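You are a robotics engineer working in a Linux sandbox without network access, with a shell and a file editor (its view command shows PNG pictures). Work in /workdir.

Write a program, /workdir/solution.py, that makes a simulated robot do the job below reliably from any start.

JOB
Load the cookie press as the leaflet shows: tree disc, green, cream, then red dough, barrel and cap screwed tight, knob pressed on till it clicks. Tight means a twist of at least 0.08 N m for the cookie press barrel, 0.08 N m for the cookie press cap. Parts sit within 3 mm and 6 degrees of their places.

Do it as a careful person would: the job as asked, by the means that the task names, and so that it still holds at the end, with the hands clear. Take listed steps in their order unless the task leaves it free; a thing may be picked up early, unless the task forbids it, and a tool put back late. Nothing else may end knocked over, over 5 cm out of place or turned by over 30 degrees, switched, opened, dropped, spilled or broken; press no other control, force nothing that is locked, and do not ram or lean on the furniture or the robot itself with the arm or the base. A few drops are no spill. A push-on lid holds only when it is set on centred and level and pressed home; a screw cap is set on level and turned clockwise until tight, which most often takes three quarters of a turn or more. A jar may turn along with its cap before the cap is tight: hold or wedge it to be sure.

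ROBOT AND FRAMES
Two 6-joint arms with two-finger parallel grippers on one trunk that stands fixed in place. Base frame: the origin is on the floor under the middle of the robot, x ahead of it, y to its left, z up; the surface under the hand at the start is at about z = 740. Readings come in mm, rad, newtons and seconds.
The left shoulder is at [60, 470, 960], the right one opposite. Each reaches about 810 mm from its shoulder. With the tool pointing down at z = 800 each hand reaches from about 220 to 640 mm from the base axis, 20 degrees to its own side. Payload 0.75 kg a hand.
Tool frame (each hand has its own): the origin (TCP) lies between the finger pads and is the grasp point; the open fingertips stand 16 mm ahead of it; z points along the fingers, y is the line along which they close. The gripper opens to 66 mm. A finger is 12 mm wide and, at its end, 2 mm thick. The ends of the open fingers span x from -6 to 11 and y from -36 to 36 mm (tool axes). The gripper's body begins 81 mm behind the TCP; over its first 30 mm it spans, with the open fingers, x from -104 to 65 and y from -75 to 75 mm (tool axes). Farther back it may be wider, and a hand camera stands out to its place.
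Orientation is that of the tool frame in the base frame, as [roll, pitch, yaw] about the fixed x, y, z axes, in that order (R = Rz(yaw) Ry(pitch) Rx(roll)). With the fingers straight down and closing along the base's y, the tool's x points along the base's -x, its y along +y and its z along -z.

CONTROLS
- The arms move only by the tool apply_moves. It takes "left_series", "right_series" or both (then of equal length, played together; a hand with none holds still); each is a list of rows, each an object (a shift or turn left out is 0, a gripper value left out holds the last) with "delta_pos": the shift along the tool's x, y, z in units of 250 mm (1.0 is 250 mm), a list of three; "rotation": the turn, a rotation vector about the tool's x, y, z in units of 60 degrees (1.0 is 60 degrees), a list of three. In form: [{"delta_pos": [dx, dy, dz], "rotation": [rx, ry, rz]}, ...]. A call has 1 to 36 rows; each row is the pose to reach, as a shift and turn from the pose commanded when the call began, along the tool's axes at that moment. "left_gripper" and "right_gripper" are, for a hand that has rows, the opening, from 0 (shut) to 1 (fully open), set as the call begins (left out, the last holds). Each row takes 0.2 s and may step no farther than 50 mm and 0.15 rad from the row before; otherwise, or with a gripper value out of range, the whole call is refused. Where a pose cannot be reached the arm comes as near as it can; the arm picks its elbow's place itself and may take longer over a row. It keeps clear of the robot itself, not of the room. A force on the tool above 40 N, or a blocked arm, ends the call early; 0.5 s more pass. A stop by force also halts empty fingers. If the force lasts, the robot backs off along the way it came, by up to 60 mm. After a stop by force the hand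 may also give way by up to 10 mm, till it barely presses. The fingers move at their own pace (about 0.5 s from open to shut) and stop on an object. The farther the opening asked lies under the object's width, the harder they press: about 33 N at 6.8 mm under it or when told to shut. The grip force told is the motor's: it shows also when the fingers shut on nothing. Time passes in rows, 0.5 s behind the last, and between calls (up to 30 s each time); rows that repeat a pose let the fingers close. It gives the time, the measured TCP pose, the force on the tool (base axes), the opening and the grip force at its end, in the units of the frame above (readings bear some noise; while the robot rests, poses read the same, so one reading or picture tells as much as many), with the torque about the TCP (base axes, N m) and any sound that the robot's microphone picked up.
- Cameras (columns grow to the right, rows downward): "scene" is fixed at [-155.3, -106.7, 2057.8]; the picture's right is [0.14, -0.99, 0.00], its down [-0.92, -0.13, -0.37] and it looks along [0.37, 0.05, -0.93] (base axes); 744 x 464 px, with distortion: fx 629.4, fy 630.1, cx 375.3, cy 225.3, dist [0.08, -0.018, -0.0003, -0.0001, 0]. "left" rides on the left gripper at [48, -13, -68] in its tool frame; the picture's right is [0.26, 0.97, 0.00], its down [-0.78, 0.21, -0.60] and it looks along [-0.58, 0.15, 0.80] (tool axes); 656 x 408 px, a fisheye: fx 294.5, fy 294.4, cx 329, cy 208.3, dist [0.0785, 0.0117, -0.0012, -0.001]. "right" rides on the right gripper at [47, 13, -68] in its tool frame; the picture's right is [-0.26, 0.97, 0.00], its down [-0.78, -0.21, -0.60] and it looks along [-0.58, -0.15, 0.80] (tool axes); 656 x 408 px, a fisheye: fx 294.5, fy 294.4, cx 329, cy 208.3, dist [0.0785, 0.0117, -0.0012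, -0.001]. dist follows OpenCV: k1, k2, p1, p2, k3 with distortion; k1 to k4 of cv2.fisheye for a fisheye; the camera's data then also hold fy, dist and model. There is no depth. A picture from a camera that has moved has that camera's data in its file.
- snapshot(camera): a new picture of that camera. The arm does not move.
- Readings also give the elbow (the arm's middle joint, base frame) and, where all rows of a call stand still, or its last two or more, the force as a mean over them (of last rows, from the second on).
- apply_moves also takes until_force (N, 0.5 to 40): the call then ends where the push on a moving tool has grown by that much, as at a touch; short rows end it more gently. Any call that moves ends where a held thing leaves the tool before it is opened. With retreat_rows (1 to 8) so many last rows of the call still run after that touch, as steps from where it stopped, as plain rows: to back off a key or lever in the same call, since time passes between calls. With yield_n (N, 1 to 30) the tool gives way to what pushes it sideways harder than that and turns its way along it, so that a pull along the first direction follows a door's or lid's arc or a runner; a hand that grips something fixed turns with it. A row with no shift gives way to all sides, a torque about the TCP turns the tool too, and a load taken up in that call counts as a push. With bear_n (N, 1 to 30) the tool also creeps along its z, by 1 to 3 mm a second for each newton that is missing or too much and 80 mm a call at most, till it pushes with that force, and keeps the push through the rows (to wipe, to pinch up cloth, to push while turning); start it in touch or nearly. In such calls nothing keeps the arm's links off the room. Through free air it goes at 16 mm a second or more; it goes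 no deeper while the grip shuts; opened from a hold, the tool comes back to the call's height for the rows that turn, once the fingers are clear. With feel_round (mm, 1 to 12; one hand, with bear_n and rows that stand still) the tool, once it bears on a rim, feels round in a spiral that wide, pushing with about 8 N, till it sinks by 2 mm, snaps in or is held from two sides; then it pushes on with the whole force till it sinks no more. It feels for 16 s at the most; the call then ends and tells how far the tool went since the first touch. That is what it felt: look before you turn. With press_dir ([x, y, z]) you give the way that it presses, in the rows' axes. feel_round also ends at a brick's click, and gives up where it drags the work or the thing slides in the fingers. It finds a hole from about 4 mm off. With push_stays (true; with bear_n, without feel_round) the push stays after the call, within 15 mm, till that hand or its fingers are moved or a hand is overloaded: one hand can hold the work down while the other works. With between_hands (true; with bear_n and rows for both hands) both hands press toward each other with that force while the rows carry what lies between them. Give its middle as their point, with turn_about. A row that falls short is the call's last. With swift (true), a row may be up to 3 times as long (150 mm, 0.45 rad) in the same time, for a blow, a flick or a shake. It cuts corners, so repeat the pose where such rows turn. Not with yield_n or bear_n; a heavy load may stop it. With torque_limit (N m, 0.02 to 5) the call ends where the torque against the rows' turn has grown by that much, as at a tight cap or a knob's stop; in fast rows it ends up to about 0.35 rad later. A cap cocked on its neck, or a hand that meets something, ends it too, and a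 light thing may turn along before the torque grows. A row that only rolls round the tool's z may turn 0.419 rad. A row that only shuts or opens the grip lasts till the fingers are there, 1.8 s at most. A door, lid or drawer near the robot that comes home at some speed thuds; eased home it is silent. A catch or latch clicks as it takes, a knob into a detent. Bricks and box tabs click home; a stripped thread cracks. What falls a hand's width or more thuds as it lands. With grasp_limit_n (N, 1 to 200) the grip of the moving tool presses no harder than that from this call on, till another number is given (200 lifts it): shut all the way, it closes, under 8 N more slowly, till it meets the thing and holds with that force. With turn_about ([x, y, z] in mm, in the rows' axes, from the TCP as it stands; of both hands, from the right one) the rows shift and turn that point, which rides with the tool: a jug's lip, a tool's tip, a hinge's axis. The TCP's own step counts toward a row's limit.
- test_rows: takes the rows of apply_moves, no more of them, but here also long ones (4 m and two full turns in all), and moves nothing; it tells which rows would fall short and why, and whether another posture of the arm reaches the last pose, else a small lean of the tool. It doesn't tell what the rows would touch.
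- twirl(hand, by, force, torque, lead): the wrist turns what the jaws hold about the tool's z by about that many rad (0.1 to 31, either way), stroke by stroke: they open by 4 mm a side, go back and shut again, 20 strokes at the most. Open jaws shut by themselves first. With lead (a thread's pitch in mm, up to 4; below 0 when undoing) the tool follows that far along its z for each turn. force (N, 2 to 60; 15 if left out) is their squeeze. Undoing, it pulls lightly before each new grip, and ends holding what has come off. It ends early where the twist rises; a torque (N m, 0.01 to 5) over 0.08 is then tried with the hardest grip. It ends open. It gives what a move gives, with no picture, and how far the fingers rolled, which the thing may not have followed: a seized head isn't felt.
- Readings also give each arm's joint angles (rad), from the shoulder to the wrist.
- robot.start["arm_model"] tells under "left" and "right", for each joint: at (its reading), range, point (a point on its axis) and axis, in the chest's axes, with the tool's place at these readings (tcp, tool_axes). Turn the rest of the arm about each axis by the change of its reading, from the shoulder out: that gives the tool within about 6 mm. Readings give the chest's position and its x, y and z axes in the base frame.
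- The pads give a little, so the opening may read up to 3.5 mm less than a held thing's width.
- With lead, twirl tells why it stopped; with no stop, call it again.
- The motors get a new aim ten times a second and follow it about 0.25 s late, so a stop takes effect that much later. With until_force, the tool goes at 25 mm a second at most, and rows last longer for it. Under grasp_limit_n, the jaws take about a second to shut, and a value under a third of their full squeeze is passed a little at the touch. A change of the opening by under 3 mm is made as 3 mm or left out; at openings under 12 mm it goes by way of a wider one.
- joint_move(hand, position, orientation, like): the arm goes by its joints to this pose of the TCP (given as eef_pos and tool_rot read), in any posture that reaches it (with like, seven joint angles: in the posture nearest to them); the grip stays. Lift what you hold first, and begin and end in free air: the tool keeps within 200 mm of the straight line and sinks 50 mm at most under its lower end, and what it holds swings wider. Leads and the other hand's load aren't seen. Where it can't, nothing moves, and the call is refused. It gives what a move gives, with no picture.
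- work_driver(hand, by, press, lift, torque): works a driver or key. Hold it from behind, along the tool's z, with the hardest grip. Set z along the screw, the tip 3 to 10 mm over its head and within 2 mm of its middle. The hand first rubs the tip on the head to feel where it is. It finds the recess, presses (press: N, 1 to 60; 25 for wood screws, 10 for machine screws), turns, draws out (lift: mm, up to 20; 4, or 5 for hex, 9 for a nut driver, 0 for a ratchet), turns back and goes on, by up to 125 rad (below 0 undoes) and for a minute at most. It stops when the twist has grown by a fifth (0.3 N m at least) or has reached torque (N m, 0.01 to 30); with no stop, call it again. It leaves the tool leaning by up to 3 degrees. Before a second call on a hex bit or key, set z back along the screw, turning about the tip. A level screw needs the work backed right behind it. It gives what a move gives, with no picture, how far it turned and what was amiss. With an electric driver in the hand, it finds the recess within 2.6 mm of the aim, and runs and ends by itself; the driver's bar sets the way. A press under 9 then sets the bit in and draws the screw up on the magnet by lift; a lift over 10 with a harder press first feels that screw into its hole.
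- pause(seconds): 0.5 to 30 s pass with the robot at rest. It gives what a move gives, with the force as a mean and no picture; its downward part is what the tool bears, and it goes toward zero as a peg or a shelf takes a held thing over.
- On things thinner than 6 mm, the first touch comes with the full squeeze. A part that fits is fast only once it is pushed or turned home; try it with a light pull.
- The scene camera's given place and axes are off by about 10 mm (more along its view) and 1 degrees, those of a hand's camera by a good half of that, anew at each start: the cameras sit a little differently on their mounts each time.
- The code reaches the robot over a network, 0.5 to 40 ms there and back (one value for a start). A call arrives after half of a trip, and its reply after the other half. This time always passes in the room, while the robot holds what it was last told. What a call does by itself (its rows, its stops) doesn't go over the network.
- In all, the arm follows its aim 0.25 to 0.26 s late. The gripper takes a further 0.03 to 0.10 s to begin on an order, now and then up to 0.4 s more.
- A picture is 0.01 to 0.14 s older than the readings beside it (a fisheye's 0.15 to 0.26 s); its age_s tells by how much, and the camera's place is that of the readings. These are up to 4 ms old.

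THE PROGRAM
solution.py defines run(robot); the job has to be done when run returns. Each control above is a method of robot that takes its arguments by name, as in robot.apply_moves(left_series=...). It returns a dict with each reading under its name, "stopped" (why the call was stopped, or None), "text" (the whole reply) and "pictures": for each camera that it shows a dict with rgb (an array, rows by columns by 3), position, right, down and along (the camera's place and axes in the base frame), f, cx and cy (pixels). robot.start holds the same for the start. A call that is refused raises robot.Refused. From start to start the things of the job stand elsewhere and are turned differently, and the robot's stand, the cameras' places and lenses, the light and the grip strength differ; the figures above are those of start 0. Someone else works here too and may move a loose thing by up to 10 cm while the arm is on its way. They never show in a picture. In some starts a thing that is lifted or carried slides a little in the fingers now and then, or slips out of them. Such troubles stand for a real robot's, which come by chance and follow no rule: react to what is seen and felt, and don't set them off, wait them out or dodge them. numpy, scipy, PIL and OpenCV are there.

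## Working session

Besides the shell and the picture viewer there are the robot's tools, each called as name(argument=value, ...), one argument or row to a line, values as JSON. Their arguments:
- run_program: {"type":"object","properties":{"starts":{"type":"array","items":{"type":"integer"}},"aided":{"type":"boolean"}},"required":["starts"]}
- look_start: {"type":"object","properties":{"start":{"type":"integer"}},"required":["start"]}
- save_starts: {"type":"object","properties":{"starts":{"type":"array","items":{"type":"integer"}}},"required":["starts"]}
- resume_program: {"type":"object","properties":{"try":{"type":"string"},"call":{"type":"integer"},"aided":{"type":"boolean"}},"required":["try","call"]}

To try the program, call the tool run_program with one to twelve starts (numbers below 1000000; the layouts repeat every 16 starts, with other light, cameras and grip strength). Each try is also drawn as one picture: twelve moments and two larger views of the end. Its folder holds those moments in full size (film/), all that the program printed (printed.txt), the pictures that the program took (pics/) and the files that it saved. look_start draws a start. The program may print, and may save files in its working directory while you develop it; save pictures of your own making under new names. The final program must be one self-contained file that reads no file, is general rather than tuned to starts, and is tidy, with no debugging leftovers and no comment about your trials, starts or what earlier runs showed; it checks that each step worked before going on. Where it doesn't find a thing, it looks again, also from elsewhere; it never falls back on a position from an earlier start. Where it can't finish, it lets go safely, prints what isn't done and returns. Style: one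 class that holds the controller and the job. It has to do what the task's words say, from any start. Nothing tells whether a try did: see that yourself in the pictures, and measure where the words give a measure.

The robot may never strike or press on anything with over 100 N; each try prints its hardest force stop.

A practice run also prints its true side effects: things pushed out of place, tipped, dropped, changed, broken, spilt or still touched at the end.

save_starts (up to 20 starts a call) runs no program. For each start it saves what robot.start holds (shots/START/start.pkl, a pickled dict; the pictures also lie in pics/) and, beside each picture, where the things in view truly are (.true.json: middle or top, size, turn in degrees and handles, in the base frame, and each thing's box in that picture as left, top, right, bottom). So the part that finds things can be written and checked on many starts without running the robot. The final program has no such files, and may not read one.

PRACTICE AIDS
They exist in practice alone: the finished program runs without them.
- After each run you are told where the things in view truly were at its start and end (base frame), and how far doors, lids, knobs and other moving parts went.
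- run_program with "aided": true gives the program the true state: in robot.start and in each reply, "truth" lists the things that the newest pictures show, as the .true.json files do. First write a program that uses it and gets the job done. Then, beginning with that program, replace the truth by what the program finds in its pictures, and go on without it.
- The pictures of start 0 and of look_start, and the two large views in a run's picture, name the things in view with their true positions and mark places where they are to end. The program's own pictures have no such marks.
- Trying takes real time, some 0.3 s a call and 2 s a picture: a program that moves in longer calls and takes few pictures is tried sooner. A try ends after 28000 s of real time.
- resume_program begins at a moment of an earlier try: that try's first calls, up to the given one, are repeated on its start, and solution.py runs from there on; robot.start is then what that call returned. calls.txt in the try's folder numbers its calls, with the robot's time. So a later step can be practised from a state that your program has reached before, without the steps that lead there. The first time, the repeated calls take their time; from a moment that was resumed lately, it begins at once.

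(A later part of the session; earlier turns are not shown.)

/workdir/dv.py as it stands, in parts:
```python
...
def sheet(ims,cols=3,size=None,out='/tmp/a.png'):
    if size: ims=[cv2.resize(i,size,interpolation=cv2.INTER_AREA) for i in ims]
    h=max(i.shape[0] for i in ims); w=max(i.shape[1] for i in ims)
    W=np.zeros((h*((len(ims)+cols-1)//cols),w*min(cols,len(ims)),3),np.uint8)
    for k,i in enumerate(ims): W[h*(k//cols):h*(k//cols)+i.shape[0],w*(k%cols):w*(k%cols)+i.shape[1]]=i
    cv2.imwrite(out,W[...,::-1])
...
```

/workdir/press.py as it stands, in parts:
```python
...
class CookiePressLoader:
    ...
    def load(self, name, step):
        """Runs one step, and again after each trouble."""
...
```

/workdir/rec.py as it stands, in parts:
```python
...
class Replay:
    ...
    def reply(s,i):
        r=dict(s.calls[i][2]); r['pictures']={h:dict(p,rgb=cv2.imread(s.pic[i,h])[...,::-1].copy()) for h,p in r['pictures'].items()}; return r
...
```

```bash
cd /workdir && cat dv.py && sed -n 1,60p src/20_shapes.py && cat rec.py; for s in 49 50 52; do grep -n 'pick barrel\|TRUTH barrel\|present left' runs/040_start$s/log.txt | head; done; ls runs/040_start48 runs/040_start48/pics | head -30
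```

```text
import sys; sys.path.insert(0,'/workdir')
from press import *; import press; from rec import *
import time
np.set_printoptions(precision=1,suppress=True,linewidth=220)
COL=[(0,255,0),(255,0,255),(255,255,0),(0,255,255),(255,0,0)]
def draw(view,pts,scale=1,crop=None,mask=False,text=None):
    im=cv2.resize(np.clip(view.image,0,255).astype(np.uint8),None,fx=scale,fy=scale,interpolation=cv2.INTER_CUBIC)
    if mask: cv2.drawContours(im,cv2.findContours(cv2.resize(view.free,None,fx=scale,fy=scale),cv2.RETR_LIST,cv2.CHAIN_APPROX_NONE)[0],-1,(255,128,0),1)
    for k,P in enumerate(pts):
        for u in project(view,P):
            if np.isfinite(u).all() and abs(u).max()<3000: cv2.circle(im,tuple(int(round(v)) for v in ((u+.5)*scale-.5)),1 if scale>2.5 else 0,COL[k%5],-1)
    if crop is not None: im=cv2.getRectSubPix(im,(int(crop[2]*scale),int(crop[3]*scale)),(float(crop[0]*scale),float(crop[1]*scale)))
    if text: cv2.putText(im,text,(3,12),0,.4,(255,255,0))
    return im
def sheet(ims,cols=3,size=None,out='/tmp/a.png'):
    if size: ims=[cv2.resize(i,size,interpolation=cv2.INTER_AREA) for i in ims]
    h=max(i.shape[0] for i in ims); w=max(i.shape[1] for i in ims)
    W=np.zeros((h*((len(ims)+cols-1)//cols),w*min(cols,len(ims)),3),np.uint8)
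    for k,i in enumerate(ims): W[h*(k//cols):h*(k//cols)+i.shape[0],w*(k%cols):w*(k%cols)+i.shape[1]]=i
    cv2.imwrite(out,W[...,::-1])
NAMES={'foot':'press foot','disc':'tree disc','barrel':'barrel','green':'green dough','cream':'cream dough','red':'red dough','plunger':'plunger','cap':'press cap','knob':'knob','flower':'flower','star':'star disc','board':'board'}
def tr(truth,name):
    for k,t in truth.items():
        if NAMES[name] in k: return t
SURV=['runs/036_start2']+sorted(glob.glob('/workdir/runs/037_start*'))
KIND=dict(foot='foot',disc='disc',flower='disc',star='disc',green='dough',cream='dough',red='dough',plunger='plunger',cap='cap',knob='knob',barrel='barrel')
def truebody(truth,n):
    t=tr(truth,n); sh=SHAPES[KIND[n]]; c=np.array(t['centre'],float)
    if n=='barrel' and t['tilt']>60: a=heading(np.radians(t['yaw']-90)); c[2]=772.7; return make_body(sh,c-a*62.5,a)
    return make_body(sh,np.r_[c[:2],760 if KIND[n]=='disc' else 750]) if t['tilt']<5 else None
def surveyed(d):
    r=Replay(d); m=CookiePressLoader(r); V=m.survey(); calibrate(m.arms,V,m.board,[],[60,40,25,15,8,4,3]); [setattr(a,'balance',find_balance([v for v in V if v.arm is a],m.board)) for a in m.arms]; return r,m,V
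def tomodel(m,truth):
    b=tr(truth,'board'); R=turn(2,m.board[2]-np.radians(b['yaw']+90)); c=np.r_[b['centre'][:2],0]
    return lambda p: R@(np.array(p,float)-c)+np.r_[m.board[:2],0]
import json
def layout(k):
    T={}
    for kk in (k,k+16,k+32):
      for f in glob.glob(f'shots/{kk}/pics/*.true.json')+glob.glob(f'shots/{kk}/*.true.json'):
        j=json.load(open(f)); j=j['things'] if isinstance(j,dict) else j
        for t in j: T[t['name']]=t
    return T
def anybody(T,n):
    t=tr(T,n); sh=SHAPES[KIND[n]]; b=truebody(T,n)
    if b: return b
    a=heading(np.radians(t['yaw']-90))*np.sin(np.radians(t['tilt']))+UP*np.cos(np.radians(t['tilt']))
    return make_body(sh,np.array(t['centre'])+.5-a*sh.height/2,a)
# ---------------------------------------------------------------- shapes

# Cross-sections as (radius, height, whether that corner shows as a line inside the silhouette).
PROFILES = {
    "foot": [(17.3, 0, 0), (34.2, 0, 0), (34.2, 3, 1), (27.4, 10, 0), (27.4, 28, 1), (23.9, 28, 1),
             (23.9, 10.8, 0), (17.3, 10.8, 0)],
    "disc": [(0, 0, 0), (22.8, 0, 0), (22.8, 3, 0), (0, 3, 0)],
    "barrel": [(20, 0, 0), (22.7, 0, 1), (22.7, 125, 1), (20, 125, 0)],
    "dough": [(0, 0, 0), (16.9, 0, 0), (18.4, 1.5, 0), (18.4, 26.5, 0), (16.9, 28, 0), (0, 28, 0)],
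    "plunger": [(0, 0, 0), (19.2, 0, 0), (19.2, 11.7, 1), (5.7, 11.7, 1), (5.7, 98, 0), (4.5, 100, 0),
                (0, 100, 0)],
    "cap": [(23.5, 0, 0), (27, 0, 0), (27, 17, 1), (11, 17, 1), (11, 26, 1), (6.35, 26, 1),
            (6.35, 15, 0), (23.5, 15, 0)],
    "knob": [(0, 0, 0), (14.4, 0, 0), (14.4, 12.5, 0), (17, 13, 0), (19.7, 17, 0), (19.7, 25, 0),
             (18.3, 28, 0), (15, 29, 0), (0, 29, 0)],
}
GRID = 6  # cells per mm of a shape's cross-section


def make_shape(kind, layers, loose=()):
    """Samples the rims and flanks of a stack of parts, given as (kind, height of its underside).

    Loose parts hide things and take up room, but their own edges are not looked for.
    """
    profiles = [np.array(PROFILES[part], float) + [0, z, 0] for part, z in (*layers, *loose)]
    reach, height = np.vstack(profiles)[:, :2].max(0)
    solid = np.zeros((int(height * GRID) + 13, int(reach * GRID) + 13), np.uint8)
    for (part, _), p in zip((*layers, *loose), profiles):
        if part != "barrel":
            corners = np.c_[np.where(p[:, 0] == 0, -2, p[:, 0]), p[:, 1] + 1] * GRID
            cv2.fillPoly(solid, [np.round(corners).astype(np.int32)], 1)
    rims, flanks = [], []
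    for (part, _), p in zip(layers, profiles):
        along = np.roll(p, -1, 0)[:, :2] - p[:, :2]
        normals = unit(np.c_[along[:, 1], -along[:, 0]])
        for i, (r, z, line) in enumerate(p):
            angles = np.linspace(0, 2 * np.pi, int(r * 3), endpoint=False)
            rims += [(r, z, a, *normals[i - 1], *normals[i], line, part == "barrel") for a in angles]
            count = int(norm(along[i]) / 2)
            if normals[i, 0] > 0.05 and count > 1:
                flanks += [(*(p[i, :2] + along[i] * t), *normals[i]) for t in (np.arange(count) + 0.5) / count]
    skin = np.vstack([np.linspace(p, np.roll(p, -1, 0), 25)[..., :2].reshape(-1, 2) for p in profiles])
    bounds = np.linspace(0, height, int(height / 32) + 2)
    balls = [((low + high) / 2, norm(skin[(skin[:, 1] >= low) & (skin[:, 1] <= high)] - [0, (low + high) / 2]).max())
             for low, high in zip(bounds, bounds[1:])]
    return Record(kind=kind, rims=np.array(rims), flanks=np.array(flanks).reshape(-1, 4), skin=skin, balls=np.array(balls),
                  radius=reach, height=height, solid=cv2.erode(solid, np.ones((3, 3), np.uint8)) > 0)


SHAPES = {kind: make_shape(kind, [(kind, 0)]) for kind in PROFILES}


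def make_body(shape, base, axis=UP):
    return Record(shape=shape, base=np.array(base, float), axis=np.array(axis, float))


def on_axis(body, height):
    return body.base + body.axis * height


import pickle,glob,cv2,numpy as np,os
class Recorder:
    def __init__(s,robot):
        s.robot=robot; s.start=robot.start; s.Refused=robot.Refused; s.calls=[]; s.truth={}
        s.first={k:v for k,v in robot.start.items()}; s.see(robot.start)
    def see(s,r):
        for t in r.get('truth') or []: s.truth[t['name']]=t
    def __getattr__(s,name):
        def f(**kw):
            try: r=getattr(s.robot,name)(**kw)
            except s.Refused as e: s.calls.append((name,kw,('Refused',str(e)))); raise
            s.see(r); c=dict(r); c['pictures']={h:{k:v for k,v in p.items() if k!='rgb'} for h,p in (r.get('pictures') or {}).items()}
            s.calls.append((name,kw,c)); return r
        return f
    def save(s): pickle.dump((s.first,s.calls),open('rec.pkl','wb'))
class Done(BaseException): pass
class Replay:
    class Refused(Exception): pass
    def __init__(s,d,upto=None):
        s.start,s.calls=pickle.load(open(d+'/rec.pkl','rb')); s.i=0; s.truth={}; s.see(s.start); s.upto=upto
        s.pic={}
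        for h in ('left','right','scene'):
            I=[i for i,c in enumerate(s.calls) if isinstance(c[2],dict) and h in c[2]['pictures']]; F=sorted(glob.glob(f'{d}/pics/*_{h}.png'),key=lambda f:int(os.path.basename(f).split('_')[0]))
            for i,f in zip(I[::-1],F[::-1]): s.pic[i,h]=f
    see=Recorder.see
    def reply(s,i):
        r=dict(s.calls[i][2]); r['pictures']={h:dict(p,rgb=cv2.imread(s.pic[i,h])[...,::-1].copy()) for h,p in r['pictures'].items()}; return r
    def __getattr__(s,name):
        def f(**kw):
            if s.i>=(s.upto or len(s.calls)) or s.calls[s.i][0]!=name: raise Done(s.i,name)
            s.i+=1
            if not isinstance(s.calls[s.i-1][2],dict): raise s.Refused()
            r=s.reply(s.i-1); s.see(r); return r
        return f
57: 107  202.3    > present left [490.6 228.4 783.7]
84: 128  233.4    > pick barrel hop(left g25 lean-50 -> [458.9 111.9 750. ] t0.0)
97: 145  261.9    > pick barrel hop(left g0 lean0 -> None)
98: 147  269.1         TRUTH barrel [457. 108. 831.] -> [457. 106. 812.] tilt 0 (v42)
104: 154  278.4    > present left [490.6 228.2 778.3]
149: 200  368.2           TRUTH barrel [489. 226. 848.] -> [486. 229. 827.] tilt 0 (v46)
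158: 210  384.3           TRUTH barrel [486. 229. 827.] -> [ 335. -101.  847.] tilt 1 (v48)
166: 218  402.1         TRUTH barrel [ 335. -101.  847.] -> [ 335. -102.  827.] tilt 0 (v49)
460: 498  897.6         TRUTH barrel [ 334. -103.  827.] -> [323. -74. 827.] tilt 0 (v103)
42:  89  168.8    > present left [292.2  95.3 782.4]
68: 109  198.4    > pick barrel hop(left g19 lean-80 -> [412.1  35.  772.7] t90.0)
81: 126  224.1    > pick barrel hop(left g25 lean-50 -> [530.8 368.1 750. ] t0.0)
82: 128  227.6         TRUTH barrel [401.  94. 790.] -> [400.  90. 773.] tilt 90 (v39)
95: 144  255.1    > pick barrel hop(left g0 lean0 -> None)
96: 146  260.1         TRUTH barrel [519. 369. 838.] -> [520. 365. 812.] tilt 0 (v42)
102: 153  269.3    > present left [292.3  95.3 777.2]
150: 202  369.8           TRUTH barrel [282.  96. 850.] -> [284.  99. 827.] tilt 0 (v46)
159: 212  384.2           TRUTH barrel [284.  99. 827.] -> [282. -83. 844.] tilt 0 (v48)
167: 220  402.2         TRUTH barrel [282. -83. 844.] -> [281. -86. 827.] tilt 0 (v49)
42:  90  175.7    > present left [330.5   7.6 783.4]
64: 106  196.0    > pick barrel hop(left g45 lean50 -> [480.3 127.2 750. ] t0.0)
77: 123  228.4    > pick barrel hop(left g0 lean0 -> None)
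78: 125  232.4         TRUTH barrel [487. 126. 832.] -> [484. 125. 812.] tilt 0 (v39)
84: 132  241.7    > present left [330.5   7.6 777.9]
147: 197  384.2           TRUTH barrel [332.   8. 846.] -> [330.  13. 827.] tilt 0 (v43)
156: 207  398.8           TRUTH barrel [330.  13. 827.] -> [ 329. -236.  844.] tilt 1 (v45)
164: 214  408.2         TRUTH barrel [ 329. -236.  844.] -> [ 327. -232.  827.] tilt 0 (v46)
387: 420  744.7         TRUTH barrel [ 327. -232.  827.] -> [ 324. -239.  827.] tilt 0 (v84)
runs/040_start48:
calls.txt
dev.pkl
film
film.png
log.txt
pics
printed.txt
rec.pkl
solution.py

runs/040_start48/pics:
000_left.json
000_left.png
000_right.json
000_right.png
000_scene.json
000_scene.png
010_left.json
010_left.png
012_left.json
012_left.png
015_left.json
015_left.png
019_right.json
019_right.png
021_right.json
021_right.png
024_right.json
024_right.png
```

```bash
cd /workdir && cat > /tmp/b1.py <<'E'
from dv import *
import pickle
def pic(d,n):
    D=pickle.load(open(d+'/dev.pkl','rb')); r=Replay(d); v=D['views'][n]; return r.reply(v['call'])['pictures'][v['hand']]['rgb']
ims=[]
for s,n in ((48,40),(48,41),(55,37),(55,38),(49,42),(49,43),(52,39),(52,40)):
    im=pic('runs/040_start%d'%s,n).copy(); cv2.putText(im,'%d v%d'%(s,n),(3,20),0,.6,(255,255,0),2); ims.append(im)
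sheet(ims,2)
E
./py /tmp/b1.py
```

```text
(no output)
```

View /tmp/a.png

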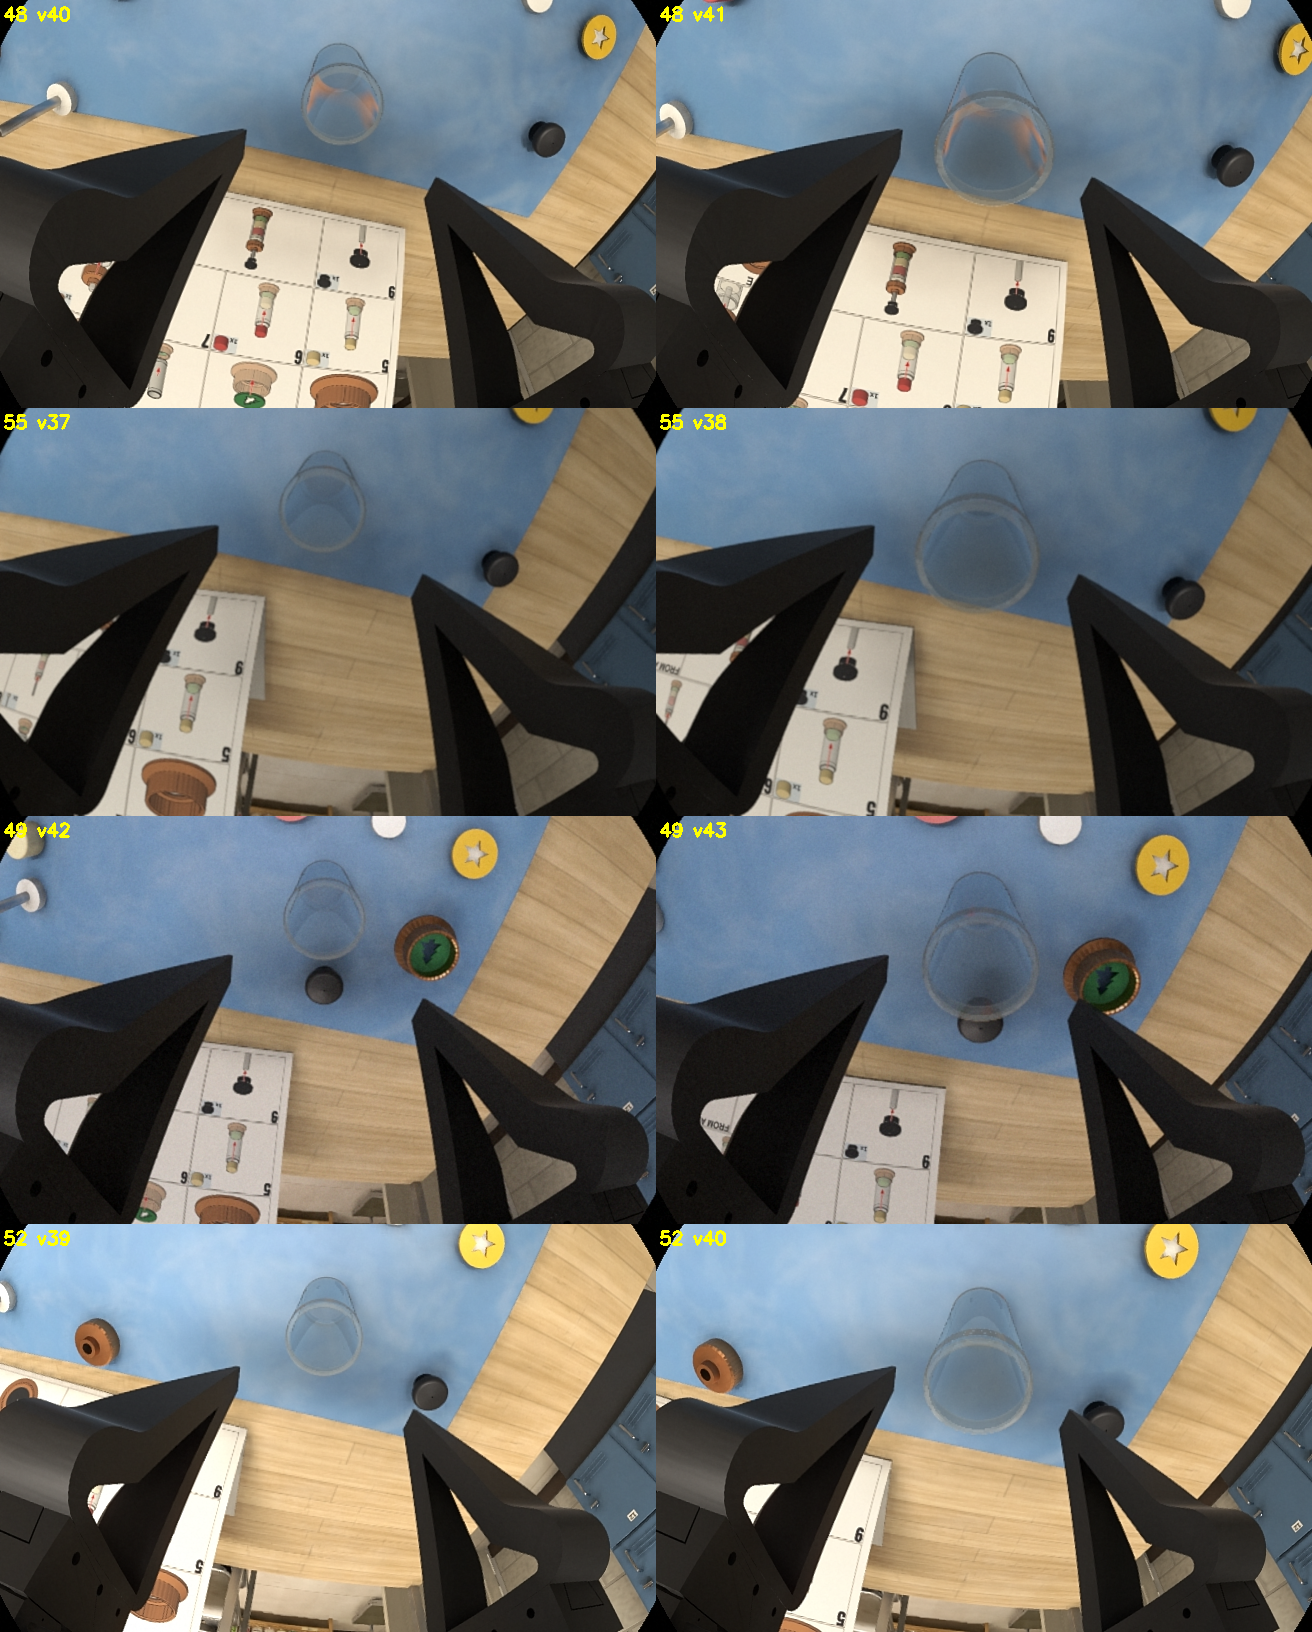

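```bash
cd /workdir && sed -n 1,30p src/10_kin.py | cut -c1-170; sed -n '/^def flex/,$p' src/10_kin.py; for s in 49 50 52; do echo "== $s"; awk '/> fit_cap/{f=1} f' runs/040_start$s/log.txt | grep 'twist\|screw_down\|bear\|HEARD\|STOP\|!' | cut -c1-110 | head -45; done
```

```text
"""Loads the cookie press: disc, barrel, three doughs, plunger, cap and knob.

Lengths are in mm, angles in rad and forces in N. Every part is a solid of revolution, and its
pose is the middle of its underside together with the direction of its axis.
"""
import itertools
from types import SimpleNamespace as Record

import cv2
import numpy as np
from scipy.spatial.transform import Rotation

UP = np.array([0.0, 0.0, 1.0])
TABLE_Z, BOARD_Z = 740.0, 750.0
BOARD_HALF = np.array([165.0, 400.0])

# ---------------------------------------------------------------- kinematics

SIDE = {"left": -1.0, "right": 1.0}
SHOULDER = {hand: np.array([60.0, -470.0 * side, 960.0]) for hand, side in SIDE.items()}
UPPER_ARM, FOREARM, HAND = np.array([59.55, 0.0, 300.0]), 300.0, 199.8
JOINT_LOW = np.array([-2.4, -1.6, 0.45, -1.45, -1.5, -2.75])
JOINT_HIGH = np.array([2.4, 1.1, 2.85, 1.45, 2.05, 2.75])
FRICTION = np.array([2.0, 10.5, 8.0, 3.0, 4.5, 4.0]) * 1e-3  # how far each joint trails its aim
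STIFFNESS = np.array([43.0, 265.0, 227.0, 10.4, 37.1, 10.4])  # N m per rad


def norm(v):
    return np.linalg.norm(v, axis=-1)

def flex(arm, q):
    """True joint angles less the motors' readings: fixed offsets and sag under the arm's weight."""
    p, axes, _, wrist = forward(arm.hand, q)
    r = radius(arm.hand, p)
    error = np.zeros(q.shape) + arm.model[:6]
    error[..., 1] += arm.model[6] * r / 400
    error[..., 2] += arm.model[7] * (np.sin(q[..., 1] + q[..., 2]) + 0.4 * norm(axes[..., :2, 2]))
    error[..., 4] += arm.model[8] * (radius(arm.hand, wrist) - r) / 200
    return error


def tool_pose(arm, q=None):
    """True TCP and tool axes for motor readings q, by default the present ones."""
    q = arm.q if q is None else q
    p, axes = forward(arm.hand, q + flex(arm, q))[:2]
    return p + arm.model[9:12], axes


def solve(arm, p, axes):
    """Motor readings at which the tool truly has this pose."""
    q = inverse(arm.hand, p - arm.model[9:12], axes)
    return q - flex(arm, q - flex(arm, q))


def read_joints(hand, reply):
    """Joint readings, sharpened by the reading of the tool's pose."""
    q = np.delete(np.array(reply[hand + "_joint angles"], float), 2)
    p, axes = forward(hand, q)[:2]
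    told = Rotation.from_euler("xyz", reply[hand + "_tool_rot"]).as_matrix()
    weight = np.repeat([1 / 0.15, 1 / 0.001], 3)
    miss = np.r_[reply[hand + "_eef_pos"] - p, unrot(told @ axes.T)] * weight
    rows = np.vstack([jacobian(hand, q) * weight[:, None], np.eye(6) / 0.0006])
    return q + np.linalg.lstsq(rows, np.r_[miss, np.zeros(6)], rcond=None)[0]


def trail(arm, q):
    """Where the joints come to rest less their aim, for the arm's way of travel and push."""
    droop = np.array([0, -4 + 17 * radius(arm.hand, forward(arm.hand, q)[0]) / 400, 7, 0, 0, 0]) * 1e-3
    load = jacobian(arm.hand, q)[2] * arm.push / 1000 / STIFFNESS if arm.push else 0
    return droop - arm.way * FRICTION + arm.trim + load

== 49
 377  668.8    > screw_down right
 378  669.9      = bear right 10  z 883.9 F [3.1, 4.6, 15.9]
 379  672.3         twist lag -0 z 883.0 w 52.7
 380  674.6         twist lag -1 z 882.4 w 52.7
 381  676.8         twist lag 6 z 882.1 w 52.7
 389  693.4      = bear right 10  z 883.3 F [3.3, 3.6, 15.3]
 390  695.8         twist lag -1 z 882.5 w 52.7
 391  698.1         twist lag -1 z 882.0 w 52.7
 392  700.5         twist lag 1 z 881.0 w 52.7
 393  702.8         twist lag 5 z 880.5 w 52.7
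 394  705.2         twist lag 7 z 880.0 w 52.7
 395  707.3         twist lag 6 z 879.3 w 52.7
 403  724.0      = bear right 10  z 880.3 F [3.5, 3.1, 16.6]
 404  726.3         twist lag -2 z 879.7 w 52.7
 405  728.7         twist lag 2 z 879.1 w 52.7
 406  731.0         twist lag 6 z 878.5 w 52.7
 407  733.5         twist lag 4 z 877.9 w 52.7
 408  735.9         twist lag 10 z 877.1 w 52.7
 409  738.0         twist lag 26 z 876.9 w 52.7
 410  739.0    = screw_down  -> True 
 422  760.6      ! refit knob [v87] Lost('the knob is not where it was')
 422  760.6    ! pick knob hop(left g21 lean30 -> [339.6  21.  750. ] t0.0) Lost('the knob is not where it was
 422  760.6  ! fit_knob knob Lost('the knob is not where it was')
 484  874.8    = bear right 8  z 935.6 F [-0.7, -0.5, 7.1]
 485  875.9    = bear right 12  z 934.7 F [2.1, 2.2, 11.7]
 486  877.1    HEARD heard: snap
 486  877.1    = bear right 16  z 934.0 F [1.8, 2.1, 15.0]
 493  885.2      STOPPED stopped in row 3 (left hand): the held thing left the tool; the commanded pose is now
 494  885.9    ! unclamp_rod left Trouble('stopped in row 3 (left hand): the held thing left the tool; the com
 494  885.9  ! fit_knob knob Trouble('stopped in row 3 (left hand): the held thing left the tool; the commande
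 554 1043.7    = bear right 8  z 935.4 F [-5.8, -8.3, 17.3]
 555 1044.9    = bear right 12  z 935.3 F [-4.7, -5.8, 21.5]
 556 1046.0    = bear right 16  z 935.1 F [-3.7, -4.6, 26.8]
 557 1047.2    = bear right 20  z 934.9 F [1.3, 2.2, 33.1]
 558 1048.3    = bear right 24  z 934.7 F [2.1, 2.3, 38.3]
 559 1049.4    = bear right 28  z 929.7 F [-7.3, -10.3, 27.9]
 570 1065.6  ! fit_knob knob Trouble('the knob has not clicked')
 630 1192.6    = bear right 8  z 935.1 F [-1.8, -2.8, 19.8]
 631 1193.8    = bear right 12  z 935.0 F [-3.2, -6.0, 23.1]
 632 1194.9    = bear right 16  z 934.7 F [-1.7, -2.0, 27.4]
 633 1196.0    = bear right 20  z 934.4 F [4.2, 4.9, 36.9]
 634 1197.2    = bear right 24  z 932.5 F [-0.9, -0.3, 32.6]
 635 1198.3    = bear right 28  z 932.0 F [-2.8, -3.8, 32.7]
 646 1215.1  ! fit_knob knob Trouble('the knob has not clicked')
 706 1341.4    = bear right 8  z 934.6 F [1.5, 0.4, 20.3]
== 50
 388  687.8    > screw_down right
 389  688.9      = bear right 10  z 883.6 F [2.9, 4.4, 14.1]
 390  691.2         twist lag 1 z 882.9 w 54.1
 391  693.6         twist lag 3 z 882.5 w 54.1
 392  695.9         twist lag 0 z 882.0 w 54.1
 401  713.1      = bear right 10  z 882.1 F [4.8, 6.5, 16.6]
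 402  715.5         twist lag 1 z 881.3 w 54.1
 403  717.8         twist lag -6 z 880.8 w 54.1
 404  720.1         twist lag 3 z 880.2 w 54.1
 405  722.4         twist lag -3 z 879.3 w 54.1
 406  724.7         twist lag 2 z 878.9 w 54.1
 407  727.0         twist lag -1 z 878.3 w 54.1
 415  743.5      = bear right 10  z 878.7 F [3.0, 6.2, 15.2]
 416  745.8         twist lag -3 z 878.3 w 54.1
 417  748.1         twist lag -2 z 878.1 w 54.1
 418  750.6         twist lag 0 z 877.5 w 54.1
 419  753.0         twist lag -4 z 876.7 w 54.1
 420  755.3         twist lag 3 z 875.4 w 53.7
 421  757.4         twist lag 24 z 873.3 w 52.4
 422  758.3    = screw_down  -> True 
 490  885.7    = bear right 8  z 935.2 F [0.9, 2.6, 9.2]
 491  886.8    = bear right 12  z 934.9 F [-1.9, -3.9, 12.2]
 492  888.0    = bear right 16  z 934.3 F [3.0, 3.5, 18.7]
 493  889.1    HEARD heard: snap
 493  889.1    = bear right 20  z 933.9 F [0.6, 0.8, 21.4]
== 52
 382  665.9    > screw_down right
 383  667.0      = bear right 10  z 884.0 F [5.4, 4.5, 13.3]
 384  669.4         twist lag 2 z 883.5 w 52.6
 385  671.7         twist lag 3 z 883.2 w 52.6
 386  673.6         twist lag 1 z 882.8 w 52.6
 394  690.4      = bear right 10  z 883.5 F [3.2, 2.2, 18.0]
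 395  692.7         twist lag 2 z 883.3 w 52.4
 396  695.1         twist lag 4 z 883.2 w 52.4
 397  697.4         twist lag 2 z 883.0 w 52.4
 398  699.8         twist lag 1 z 882.4 w 52.4
 399  702.1         twist lag 5 z 881.8 w 52.4
 400  704.2         twist lag -1 z 881.3 w 52.4
 408  721.0      = bear right 10  z 881.9 F [4.2, 4.3, 15.6]
 409  723.3         twist lag 5 z 881.8 w 52.6
 410  725.6         twist lag 4 z 881.7 w 52.6
 411  728.0         twist lag 8 z 881.8 w 52.6
 412  730.3         twist lag 1 z 881.1 w 52.6
 413  732.7         twist lag 3 z 880.1 w 52.4
 414  734.8         twist lag 19 z 879.5 w 52.4
 415  735.7    = screw_down  -> True 
 477  845.9    = bear right 8  z 935.3 F [2.2, 2.7, 10.4]
 478  847.0    = bear right 12  z 934.9 F [2.4, 3.0, 14.3]
 479  848.1    HEARD heard: snap
 479  848.1    = bear right 16  z 934.1 F [3.4, 4.4, 18.0]
```

```bash
cd /workdir && F='truth in hand\|ease\|grip'; echo "=== 53"; awk '/> fit_barrel/{f=1} f' runs/040_start53/log.txt | cut -c1-150 | grep -v "$F" | head -60; for s in 54 56; do echo "=== $s"; awk '/> fit_barrel/{f=1} /> present/{if(f){exit}} f' runs/040_start$s/log.txt | cut -c1-150 | grep -v "$F" | head -50; done
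```

```text
=== 53
 106  189.1  > fit_barrel barrel
 106  189.1    = plan barrel True -> hop(left g25 lean-50 -> [532.3 204.1 750. ] t0.0) 
 106  189.1    > pick barrel hop(left g25 lean-50 -> [532.3 204.1 750. ] t0.0)
 108  193.9      = refit barrel [v36] -> [621.3  95.8 774.2] t91.1 m0.48 
 110  196.5      = refit barrel [v37] 4.00 -> [621.2  96.  773.8] t90.6 m0.45 
 115  203.2    > put left hop(left g25 lean-50 -> [532.3 204.1 750. ] t0.0)
 118  211.9      = gauge left v38  [-57.6  -0.1  61.4] lean-49.8 mid [-9.9 -0.3 21.1] m0.57
 123  218.2    = plan barrel True -> hop(left g0 lean0 -> None) 
 123  218.2    > pick barrel hop(left g0 lean0 -> None)
 125  223.6         TRUTH barrel [532. 198. 833.] -> [536. 195. 812.] tilt 0 (v39)
 125  223.6      = refit barrel [v39] -> [534.1 200.4 749.8] t0.1 m0.60 
 127  226.2      = refit barrel [v40] 4.00 -> [534.1 200.5 749.1] t0.2 m0.51 
 132  233.7      STOPPED stopped in row 3 (left hand): the held thing left the tool; the commanded pose is now the measured one
 133  234.4    ! pick barrel hop(left g0 lean0 -> None) Trouble('stopped in row 3 (left hand): the held thing left the tool; the commanded pose is now
 133  234.4  ! fit_barrel barrel Trouble('stopped in row 3 (left hand): the held thing left the tool; the commanded pose is now the measured one')
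 133  234.4  > recover stopped in row 3 (left hand): the held thing left the tool; the commanded pose is now the measured one barrel
 136  238.4    > look_round 
 138  241.3         TRUTH barrel [536. 195. 812.] -> [532. 195. 812.] tilt 0 (v41)
 177  340.7      = locate [flower,star,green,red] [v41,v42,v43,v44] -> [barrel] 
 219  478.5      = locate [barrel] [v41,v42,v43,v44] -> [barrel] 
 219  478.5    ! look_round  Trouble('the barrel is nowhere to be seen')
 219  478.5  ! recover stopped in row 3 (left hand): the held thing left the tool; the commanded pose is now the measured one barrel Trouble('the barr
 219  478.5  > recover the barrel is nowhere to be seen barrel
 219  478.5    > look_round 
 261  615.2      = locate [flower,star,green,red] [v77,v78,v79,v80] -> [barrel] 
 303  753.1      = locate [barrel] [v77,v78,v79,v80] -> [barrel] 
 303  753.1  > fit_barrel barrel
 303  753.1    > inspect left
 306  793.4      = refit foot [v113] 14.00 -> [380.9  56.2 749.7] t0.2 m0.72 
 308  794.9      = refit foot [v113,v114] 1.00 -> [380.7  56.2 749.7] t0.2 m0.72 
 310  796.3      = refit foot [v113,v114,v115] 1.00 -> [380.7  56.2 749.8] t0.3 m0.67 
 310  796.3    = inspect  -> [v113,v114,v115] 
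 310  796.3    = plan barrel True -> hop(left g0 lean0 -> None) 
 310  796.3    > pick barrel hop(left g0 lean0 -> None)
 312  803.0         TRUTH barrel [532. 195. 812.] -> [741. 134. 763.] tilt 90 (v116)
 312  803.0      ! refit barrel [v116] Lost('the barrel is not where it was')
 312  803.0    ! pick barrel hop(left g0 lean0 -> None) Lost('the barrel is not where it was')
 312  803.0  ! fit_barrel barrel Lost('the barrel is not where it was')
 312  803.0  > recover the barrel is not where it was barrel
 313  805.4    > look_for barrel
 321  819.6      = locate [barrel] [v117,v118,v119,v120] -> [] 
 321  819.6  > fit_barrel barrel
 321  819.6    > inspect left
 323  831.9      = refit foot [v121] 14.00 -> [380.7  56.1 749.6] t0.3 m0.75 
 325  833.3      = refit foot [v121,v122] 1.00 -> [380.6  56.  749.7] t0.3 m0.74 
 327  834.7      = refit foot [v121,v122,v123] 1.00 -> [380.6  56.  750. ] t0.3 m0.68 
 327  834.7    = inspect  -> [v121,v122,v123] 
 327  834.7    = plan barrel True -> hop(left g27 lean-40 -> [532.3 204.1 750. ] t0.0) 
 327  834.7    > pick barrel hop(left g27 lean-40 -> [532.3 204.1 750. ] t0.0)
 329  841.6      ! refit barrel [v124] Lost('the barrel is not where it was')
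 329  841.6    ! pick barrel hop(left g27 lean-40 -> [532.3 204.1 750. ] t0.0) Lost('the barrel is not where it was')
 329  841.6  ! fit_barrel barrel Lost('the barrel is not where it was')
 329  841.6  > recover the barrel is not where it was barrel
 330  843.7    > look_for barrel
 339  863.4      = locate [barrel] [v125,v126,v127,v128] -> [barrel] 
 339  863.4      > look_round 
 381 1001.0        = locate [flower,star,green,red] [v129,v130,v131,v132] -> [barrel] 
 423 1138.3        = locate [barrel] [v129,v130,v131,v132] -> [barrel] 
 423 1138.3  > fit_barrel barrel
 423 1138.3    > inspect left
=== 54
 116  240.3  > fit_barrel barrel
 116  240.3    = plan barrel True -> hop(left g23 lean-60 -> [548.5 316.7 750. ] t0.0) 
 116  240.3    > pick barrel hop(left g23 lean-60 -> [548.5 316.7 750. ] t0.0)
 118  245.3      = refit barrel [v37] -> [664.8 208.4 773.9] t89.4 m0.57 
 120  248.1      = refit barrel [v38] 4.00 -> [664.6 208.3 774.3] t89.3 m0.55 
 125  254.9    > put left hop(left g23 lean-60 -> [548.5 316.7 750. ] t0.0)
 128  264.8      = gauge left v39  [-66.1  -0.3  49.5] lean-60.5 mid [-11.7  -0.1  18.8] m0.55
 133  271.3    = plan barrel True -> hop(left g0 lean0 -> None) 
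 133  271.3    > pick barrel hop(left g0 lean0 -> None)
 135  276.6         TRUTH barrel [553. 313. 828.] -> [553. 310. 813.] tilt 180 (v40)
 135  276.6      = refit barrel [v40] -> [548.  313.6 751.8] t0.1 m0.56 
 137  279.3      = refit barrel [v41] 4.00 -> [548.7 313.4 752.6] t0.1 m0.58 
=== 56
 105  194.2  > fit_barrel barrel
 105  194.2    = plan barrel True -> hop(left g23 lean-60 -> [444.1 170.9 750. ] t0.0) 
 105  194.2    > pick barrel hop(left g23 lean-60 -> [444.1 170.9 750. ] t0.0)
 107  199.2      = refit barrel [v36] -> [628.  137.  776.6] t89.4 m0.56 
 109  201.8      = refit barrel [v37] 4.00 -> [628.9 136.6 777.1] t90.2 m0.52 
 114  208.6    > put left hop(left g23 lean-60 -> [444.1 170.9 750. ] t0.0)
 117  217.2      = gauge left v38  [-60.4  -0.3  50.3] lean-59.6 mid [-6.5 -0.  18.7] m0.52
 122  223.6    = plan barrel True -> hop(left g0 lean0 -> None) 
 122  223.6    > pick barrel hop(left g0 lean0 -> None)
 124  228.4         TRUTH barrel [441. 172. 828.] -> [439. 170. 813.] tilt 180 (v39)
 124  228.4      = refit barrel [v39] -> [444.2 168.3 750.9] t0.2 m0.59 
 126  231.1      = refit barrel [v40] 4.00 -> [443.6 168.7 752.4] t0.2 m0.58 
```

```bash
cd /workdir && F='truth in hand\|ease'; sed -n '/ 127  226.2/,/> look_round/p' runs/040_start53/log.txt | cut -c1-170; for s in 54 56; do echo "=== $s"; awk '/> fit_barrel/{f=1} /> present/{if(f){exit}} f' runs/040_start$s/log.txt | cut -c1-170 | grep -v "$F" | tail -n +17| head -60; done; grep -c . runs/040_start*/log.txt; grep 'STOPPED\|HEARD' runs/040_start*/log.txt | cut -c10-150
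```

```text
 127  226.2      = refit barrel [v40] 4.00 -> [534.1 200.5 749.1] t0.2 m0.51 
 128  228.6         ease [-0.8  0.2 -1.9]
 130  230.8      = grip left 0 200  w 44.1 z 868.3
 132  233.7      STOPPED stopped in row 3 (left hand): the held thing left the tool; the commanded pose is now the measured one
 133  234.4    ! pick barrel hop(left g0 lean0 -> None) Trouble('stopped in row 3 (left hand): the held thing left the tool; the commanded pose is now the measured one')
 133  234.4  ! fit_barrel barrel Trouble('stopped in row 3 (left hand): the held thing left the tool; the commanded pose is now the measured one')
 133  234.4  > recover stopped in row 3 (left hand): the held thing left the tool; the commanded pose is now the measured one barrel
 135  236.2    = grip left 66  w 65.9 z 898.5
 136  238.4    > look_round 
=== 54
=== 56
runs/040_start48/log.txt:476
runs/040_start49/log.txt:617
runs/040_start50/log.txt:466
runs/040_start52/log.txt:458
runs/040_start53/log.txt:205
runs/040_start54/log.txt:358
runs/040_start55/log.txt:521
runs/040_start56/log.txt:568
start49/log.txt: 243  443.9    HEARD heard: thud
start49/log.txt: 289  516.6      HEARD heard: thud
start49/log.txt: 486  877.1    HEARD heard: snap
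start49/log.txt: 493  885.2      STOPPED stopped in row 3 (left hand): the held thing left the tool; the commanded pose is now the measured o
start49/log.txt: 711 1347.0    STOPPED stopped in row 3 (right hand): the force on the tool passed its limit at 40 N (the readings are from a
start50/log.txt: 242  441.3    HEARD heard: thud
start50/log.txt: 493  889.1    HEARD heard: snap
start52/log.txt: 242  454.3    HEARD heard: thud
start52/log.txt: 479  848.1    HEARD heard: snap
start53/log.txt: 132  233.7      STOPPED stopped in row 3 (left hand): the held thing left the tool; the commanded pose is now the measured o
start54/log.txt: 341  670.3    HEARD heard: thud
start55/log.txt: 265  512.2    HEARD heard: thud
start55/log.txt: 355  677.4      HEARD heard: thud
start55/log.txt: 356  678.7      HEARD heard: thud
start56/log.txt: 478  955.5    HEARD heard: thud
```

```bash
cd /workdir && F='truth in hand\|ease\|grip'; sed -n '/ 137  279.3/,/ 246  510.7/p' runs/040_start54/log.txt | cut -c1-150 | grep -v "$F"; echo; sed -n '/ 126  231.1/,/ 365  735.5/p' runs/040_start56/log.txt | cut -c1-150 | grep -v "$F" | head -60
```

```text
 137  279.3      = refit barrel [v41] 4.00 -> [548.7 313.4 752.6] t0.1 m0.58 
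 142  286.1    > present left [430.3 105.4 778. ]
 144  289.4      = gauge left v42  [ -1.9  -0.2 122.6] lean-0.7 mid [-1.1 -0.3 60.1] m0.45
 144  289.4      = refit foot [v42] -> [430.1 105.4 749.8] t0.2 m0.71 
 146  291.9      = gauge left v43  [  0.   -0.9 119.5] lean-0.1 mid [ 0.1 -0.7 57. ] m0.45
 146  291.9    = present  -> [[430.3 105.4 778. ],.] 
 146  291.9    > enter left [430.3 105.4 778. ] . 6
 161  327.1      = sink left 772.01 0.00 -> 7.80 
 164  333.3      = sink left 772.01 0.00 -> 7.64 
 167  339.8      = sink left 772.01 0.00 -> 7.71 
 178  365.3      = sink left 772.01 0.00 -> 7.67 
 189  390.6      = sink left 772.01 0.00 -> 7.52 
 194  401.6      = sink left 772.01 0.00 -> 7.95 
 194  401.6    ! enter left [430.3 105.4 778. ] . 6 Trouble("the barrel doesn't go in")
 194  401.6  ! fit_barrel barrel Trouble("the barrel doesn't go in")
 194  401.6  > recover the barrel doesn't go in barrel
 195  403.9    > look_round 
 231  484.6      = locate [flower,star,green,red] [v44,v45,v46,v47] -> [] 
 231  484.6    = plan barrel -> hop(left g0 lean0 -> [548.4 346.7 750. ] t0.0) 
 231  484.6    > put left hop(left g0 lean0 -> [548.4 346.7 750. ] t0.0)
 235  497.2      = gauge left v61  [ -2.9  -0.8 119.9] lean-1.3 mid [-1.5 -0.5 57.4] m0.65
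 240  503.8  > fit_barrel barrel
 240  503.8    > inspect left
 242  507.8         TRUTH barrel [554. 345. 830.] -> [553. 343. 813.] tilt 180 (v62)
 242  507.8      = refit foot [v62] 14.00 -> [430.3 105.4 749.4] t0.2 m0.71 
 244  509.2      = refit foot [v62,v63] 1.00 -> [430.1 105.4 749.8] t0.2 m0.72 
 246  510.7      = refit foot [v62,v63,v64] 1.00 -> [430.2 105.4 750. ] t0.2 m0.66 

 126  231.1      = refit barrel [v40] 4.00 -> [443.6 168.7 752.4] t0.2 m0.58 
 131  237.9    > present left [294.6  -7.8 776.6]
 133  241.7      = gauge left v41  [ -1.2   0.3 121.7] lean-0.1 mid [-1.1  0.2 59.2] m0.45
 133  241.7      = refit foot [v41] -> [294.7  -8.2 748.2] t0.4 m0.65 
 135  244.2      = gauge left v42  [  0.9  -0.2 122.7] lean0.0 mid [ 0.8 -0.1 60.2] m0.50
 135  244.2    = present  -> [[294.6  -7.8 776.6],.] 
 135  244.2    > enter left [294.6  -7.8 776.6] . 6
 148  274.1      = sink left 770.63 0.00 -> 5.70 
 150  278.0      = sink left 770.63 0.00 -> 5.87 
 156  291.6      = sink left 770.63 0.00 -> 5.87 
 164  309.8      = sink left 770.63 0.00 -> 5.80 
 173  330.4      = sink left 770.63 0.00 -> 4.74 
 177  339.3      = sink left 770.63 0.00 -> 5.75 
 177  339.3    ! enter left [294.6  -7.8 776.6] . 6 Trouble("the barrel doesn't go in")
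 177  339.3  ! fit_barrel barrel Trouble("the barrel doesn't go in")
 177  339.3  > recover the barrel doesn't go in barrel
 178  341.6    > look_round 
 214  421.1      = locate [flower,star,green,red] [v43,v44,v45,v46] -> [] 
 214  421.1    = plan barrel -> hop(left g0 lean0 -> [414.1 200.8 750. ] t0.0) 
 214  421.1    > put left hop(left g0 lean0 -> [414.1 200.8 750. ] t0.0)
 218  432.7      = gauge left v60  [ -0.2  -0.8 125.8] lean-0.5 mid [ 0.4 -0.4 63.3] m0.58
 223  439.2  > fit_barrel barrel
 223  439.2    > inspect left
 225  443.0         TRUTH barrel [410. 202. 828.] -> [406. 201. 813.] tilt 180 (v61)
 225  443.0      = refit foot [v61] 14.00 -> [294.5  -7.9 748.4] t0.4 m0.75 
 227  444.5      = refit foot [v61,v62] 1.00 -> [294.4  -8.1 748.4] t0.5 m0.67 
 229  445.9      = refit foot [v61,v62,v63] 1.00 -> [294.6  -8.  749. ] t0.5 m0.64 
 229  445.9    = inspect  -> [v61,v62,v63] 
 229  445.9    = plan barrel True -> hop(left g0 lean0 -> None) 
 229  445.9    > pick barrel hop(left g0 lean0 -> None)
 231  449.6      = refit barrel [v64] -> [411.8 199.  750.8] t0.2 m0.54 
 233  452.3      = refit barrel [v65] 4.00 -> [410.8 199.6 749.3] t0.3 m0.58 
 238  459.1    > present left [294.6  -8.2 777. ]
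 240  462.9      = gauge left v66  [ -1.2   0.3 118.7] lean-0.1 mid [-1.1  0.2 56.2] m0.50
 240  462.9      = refit foot [v66] -> [294.5  -8.3 748.5] t0.5 m0.64 
 242  465.4      = gauge left v67  [  1.2   0.1 119.8] lean0.5 mid [ 0.7 -0.  57.3] m0.46
 242  465.4    = present  -> [[294.6  -8.2 777. ],.] 
 242  465.4    > enter left [294.6  -8.2 777. ] . 6
 256  497.7      = sink left 770.95 0.00 -> 5.60 
 265  518.1      = sink left 770.95 0.00 -> 5.60 
 274  538.7      = sink left 770.95 0.00 -> 5.71 
 284  561.4      = sink left 770.95 0.00 -> 5.12 
 296  589.0      = sink left 770.95 0.00 -> 5.36 
 313  628.4      = sink left 770.95 0.00 -> 5.44 
 313  628.4    ! enter left [294.6  -8.2 777. ] . 6 Trouble("the barrel doesn't go in")
 313  628.4  ! fit_barrel barrel Trouble("the barrel doesn't go in")
 313  628.4  > recover the barrel doesn't go in barrel
 314  630.8    > look_round 
 350  710.7      = locate [flower,star,green,red] [v68,v69,v70,v71] -> [] 
 350  710.7    = plan barrel -> hop(left g0 lean0 -> [414.1 200.8 750. ] t0.0) 
 350  710.7    > put left hop(left g0 lean0 -> [414.1 200.8 750. ] t0.0)
 354  722.2      = gauge left v85  [  1.4   0.  122.4] lean0.2 mid [ 1.2 -0.  59.9] m0.59
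 359  728.7  > fit_barrel barrel
 359  728.7    > inspect left
 361  732.6         TRUTH barrel [409. 202. 827.] -> [409. 199. 813.] tilt 180 (v86)
 361  732.6      = refit foot [v86] 14.00 -> [294.7  -7.9 748.4] t0.5 m0.75 
 363  734.1      = refit foot [v86,v87] 1.00 -> [294.4  -7.8 748. ] t0.5 m0.58 
 365  735.5      = refit foot [v86,v87,v88] 1.00 -> [294.7  -7.9 748.9] t0.5 m0.59 
```

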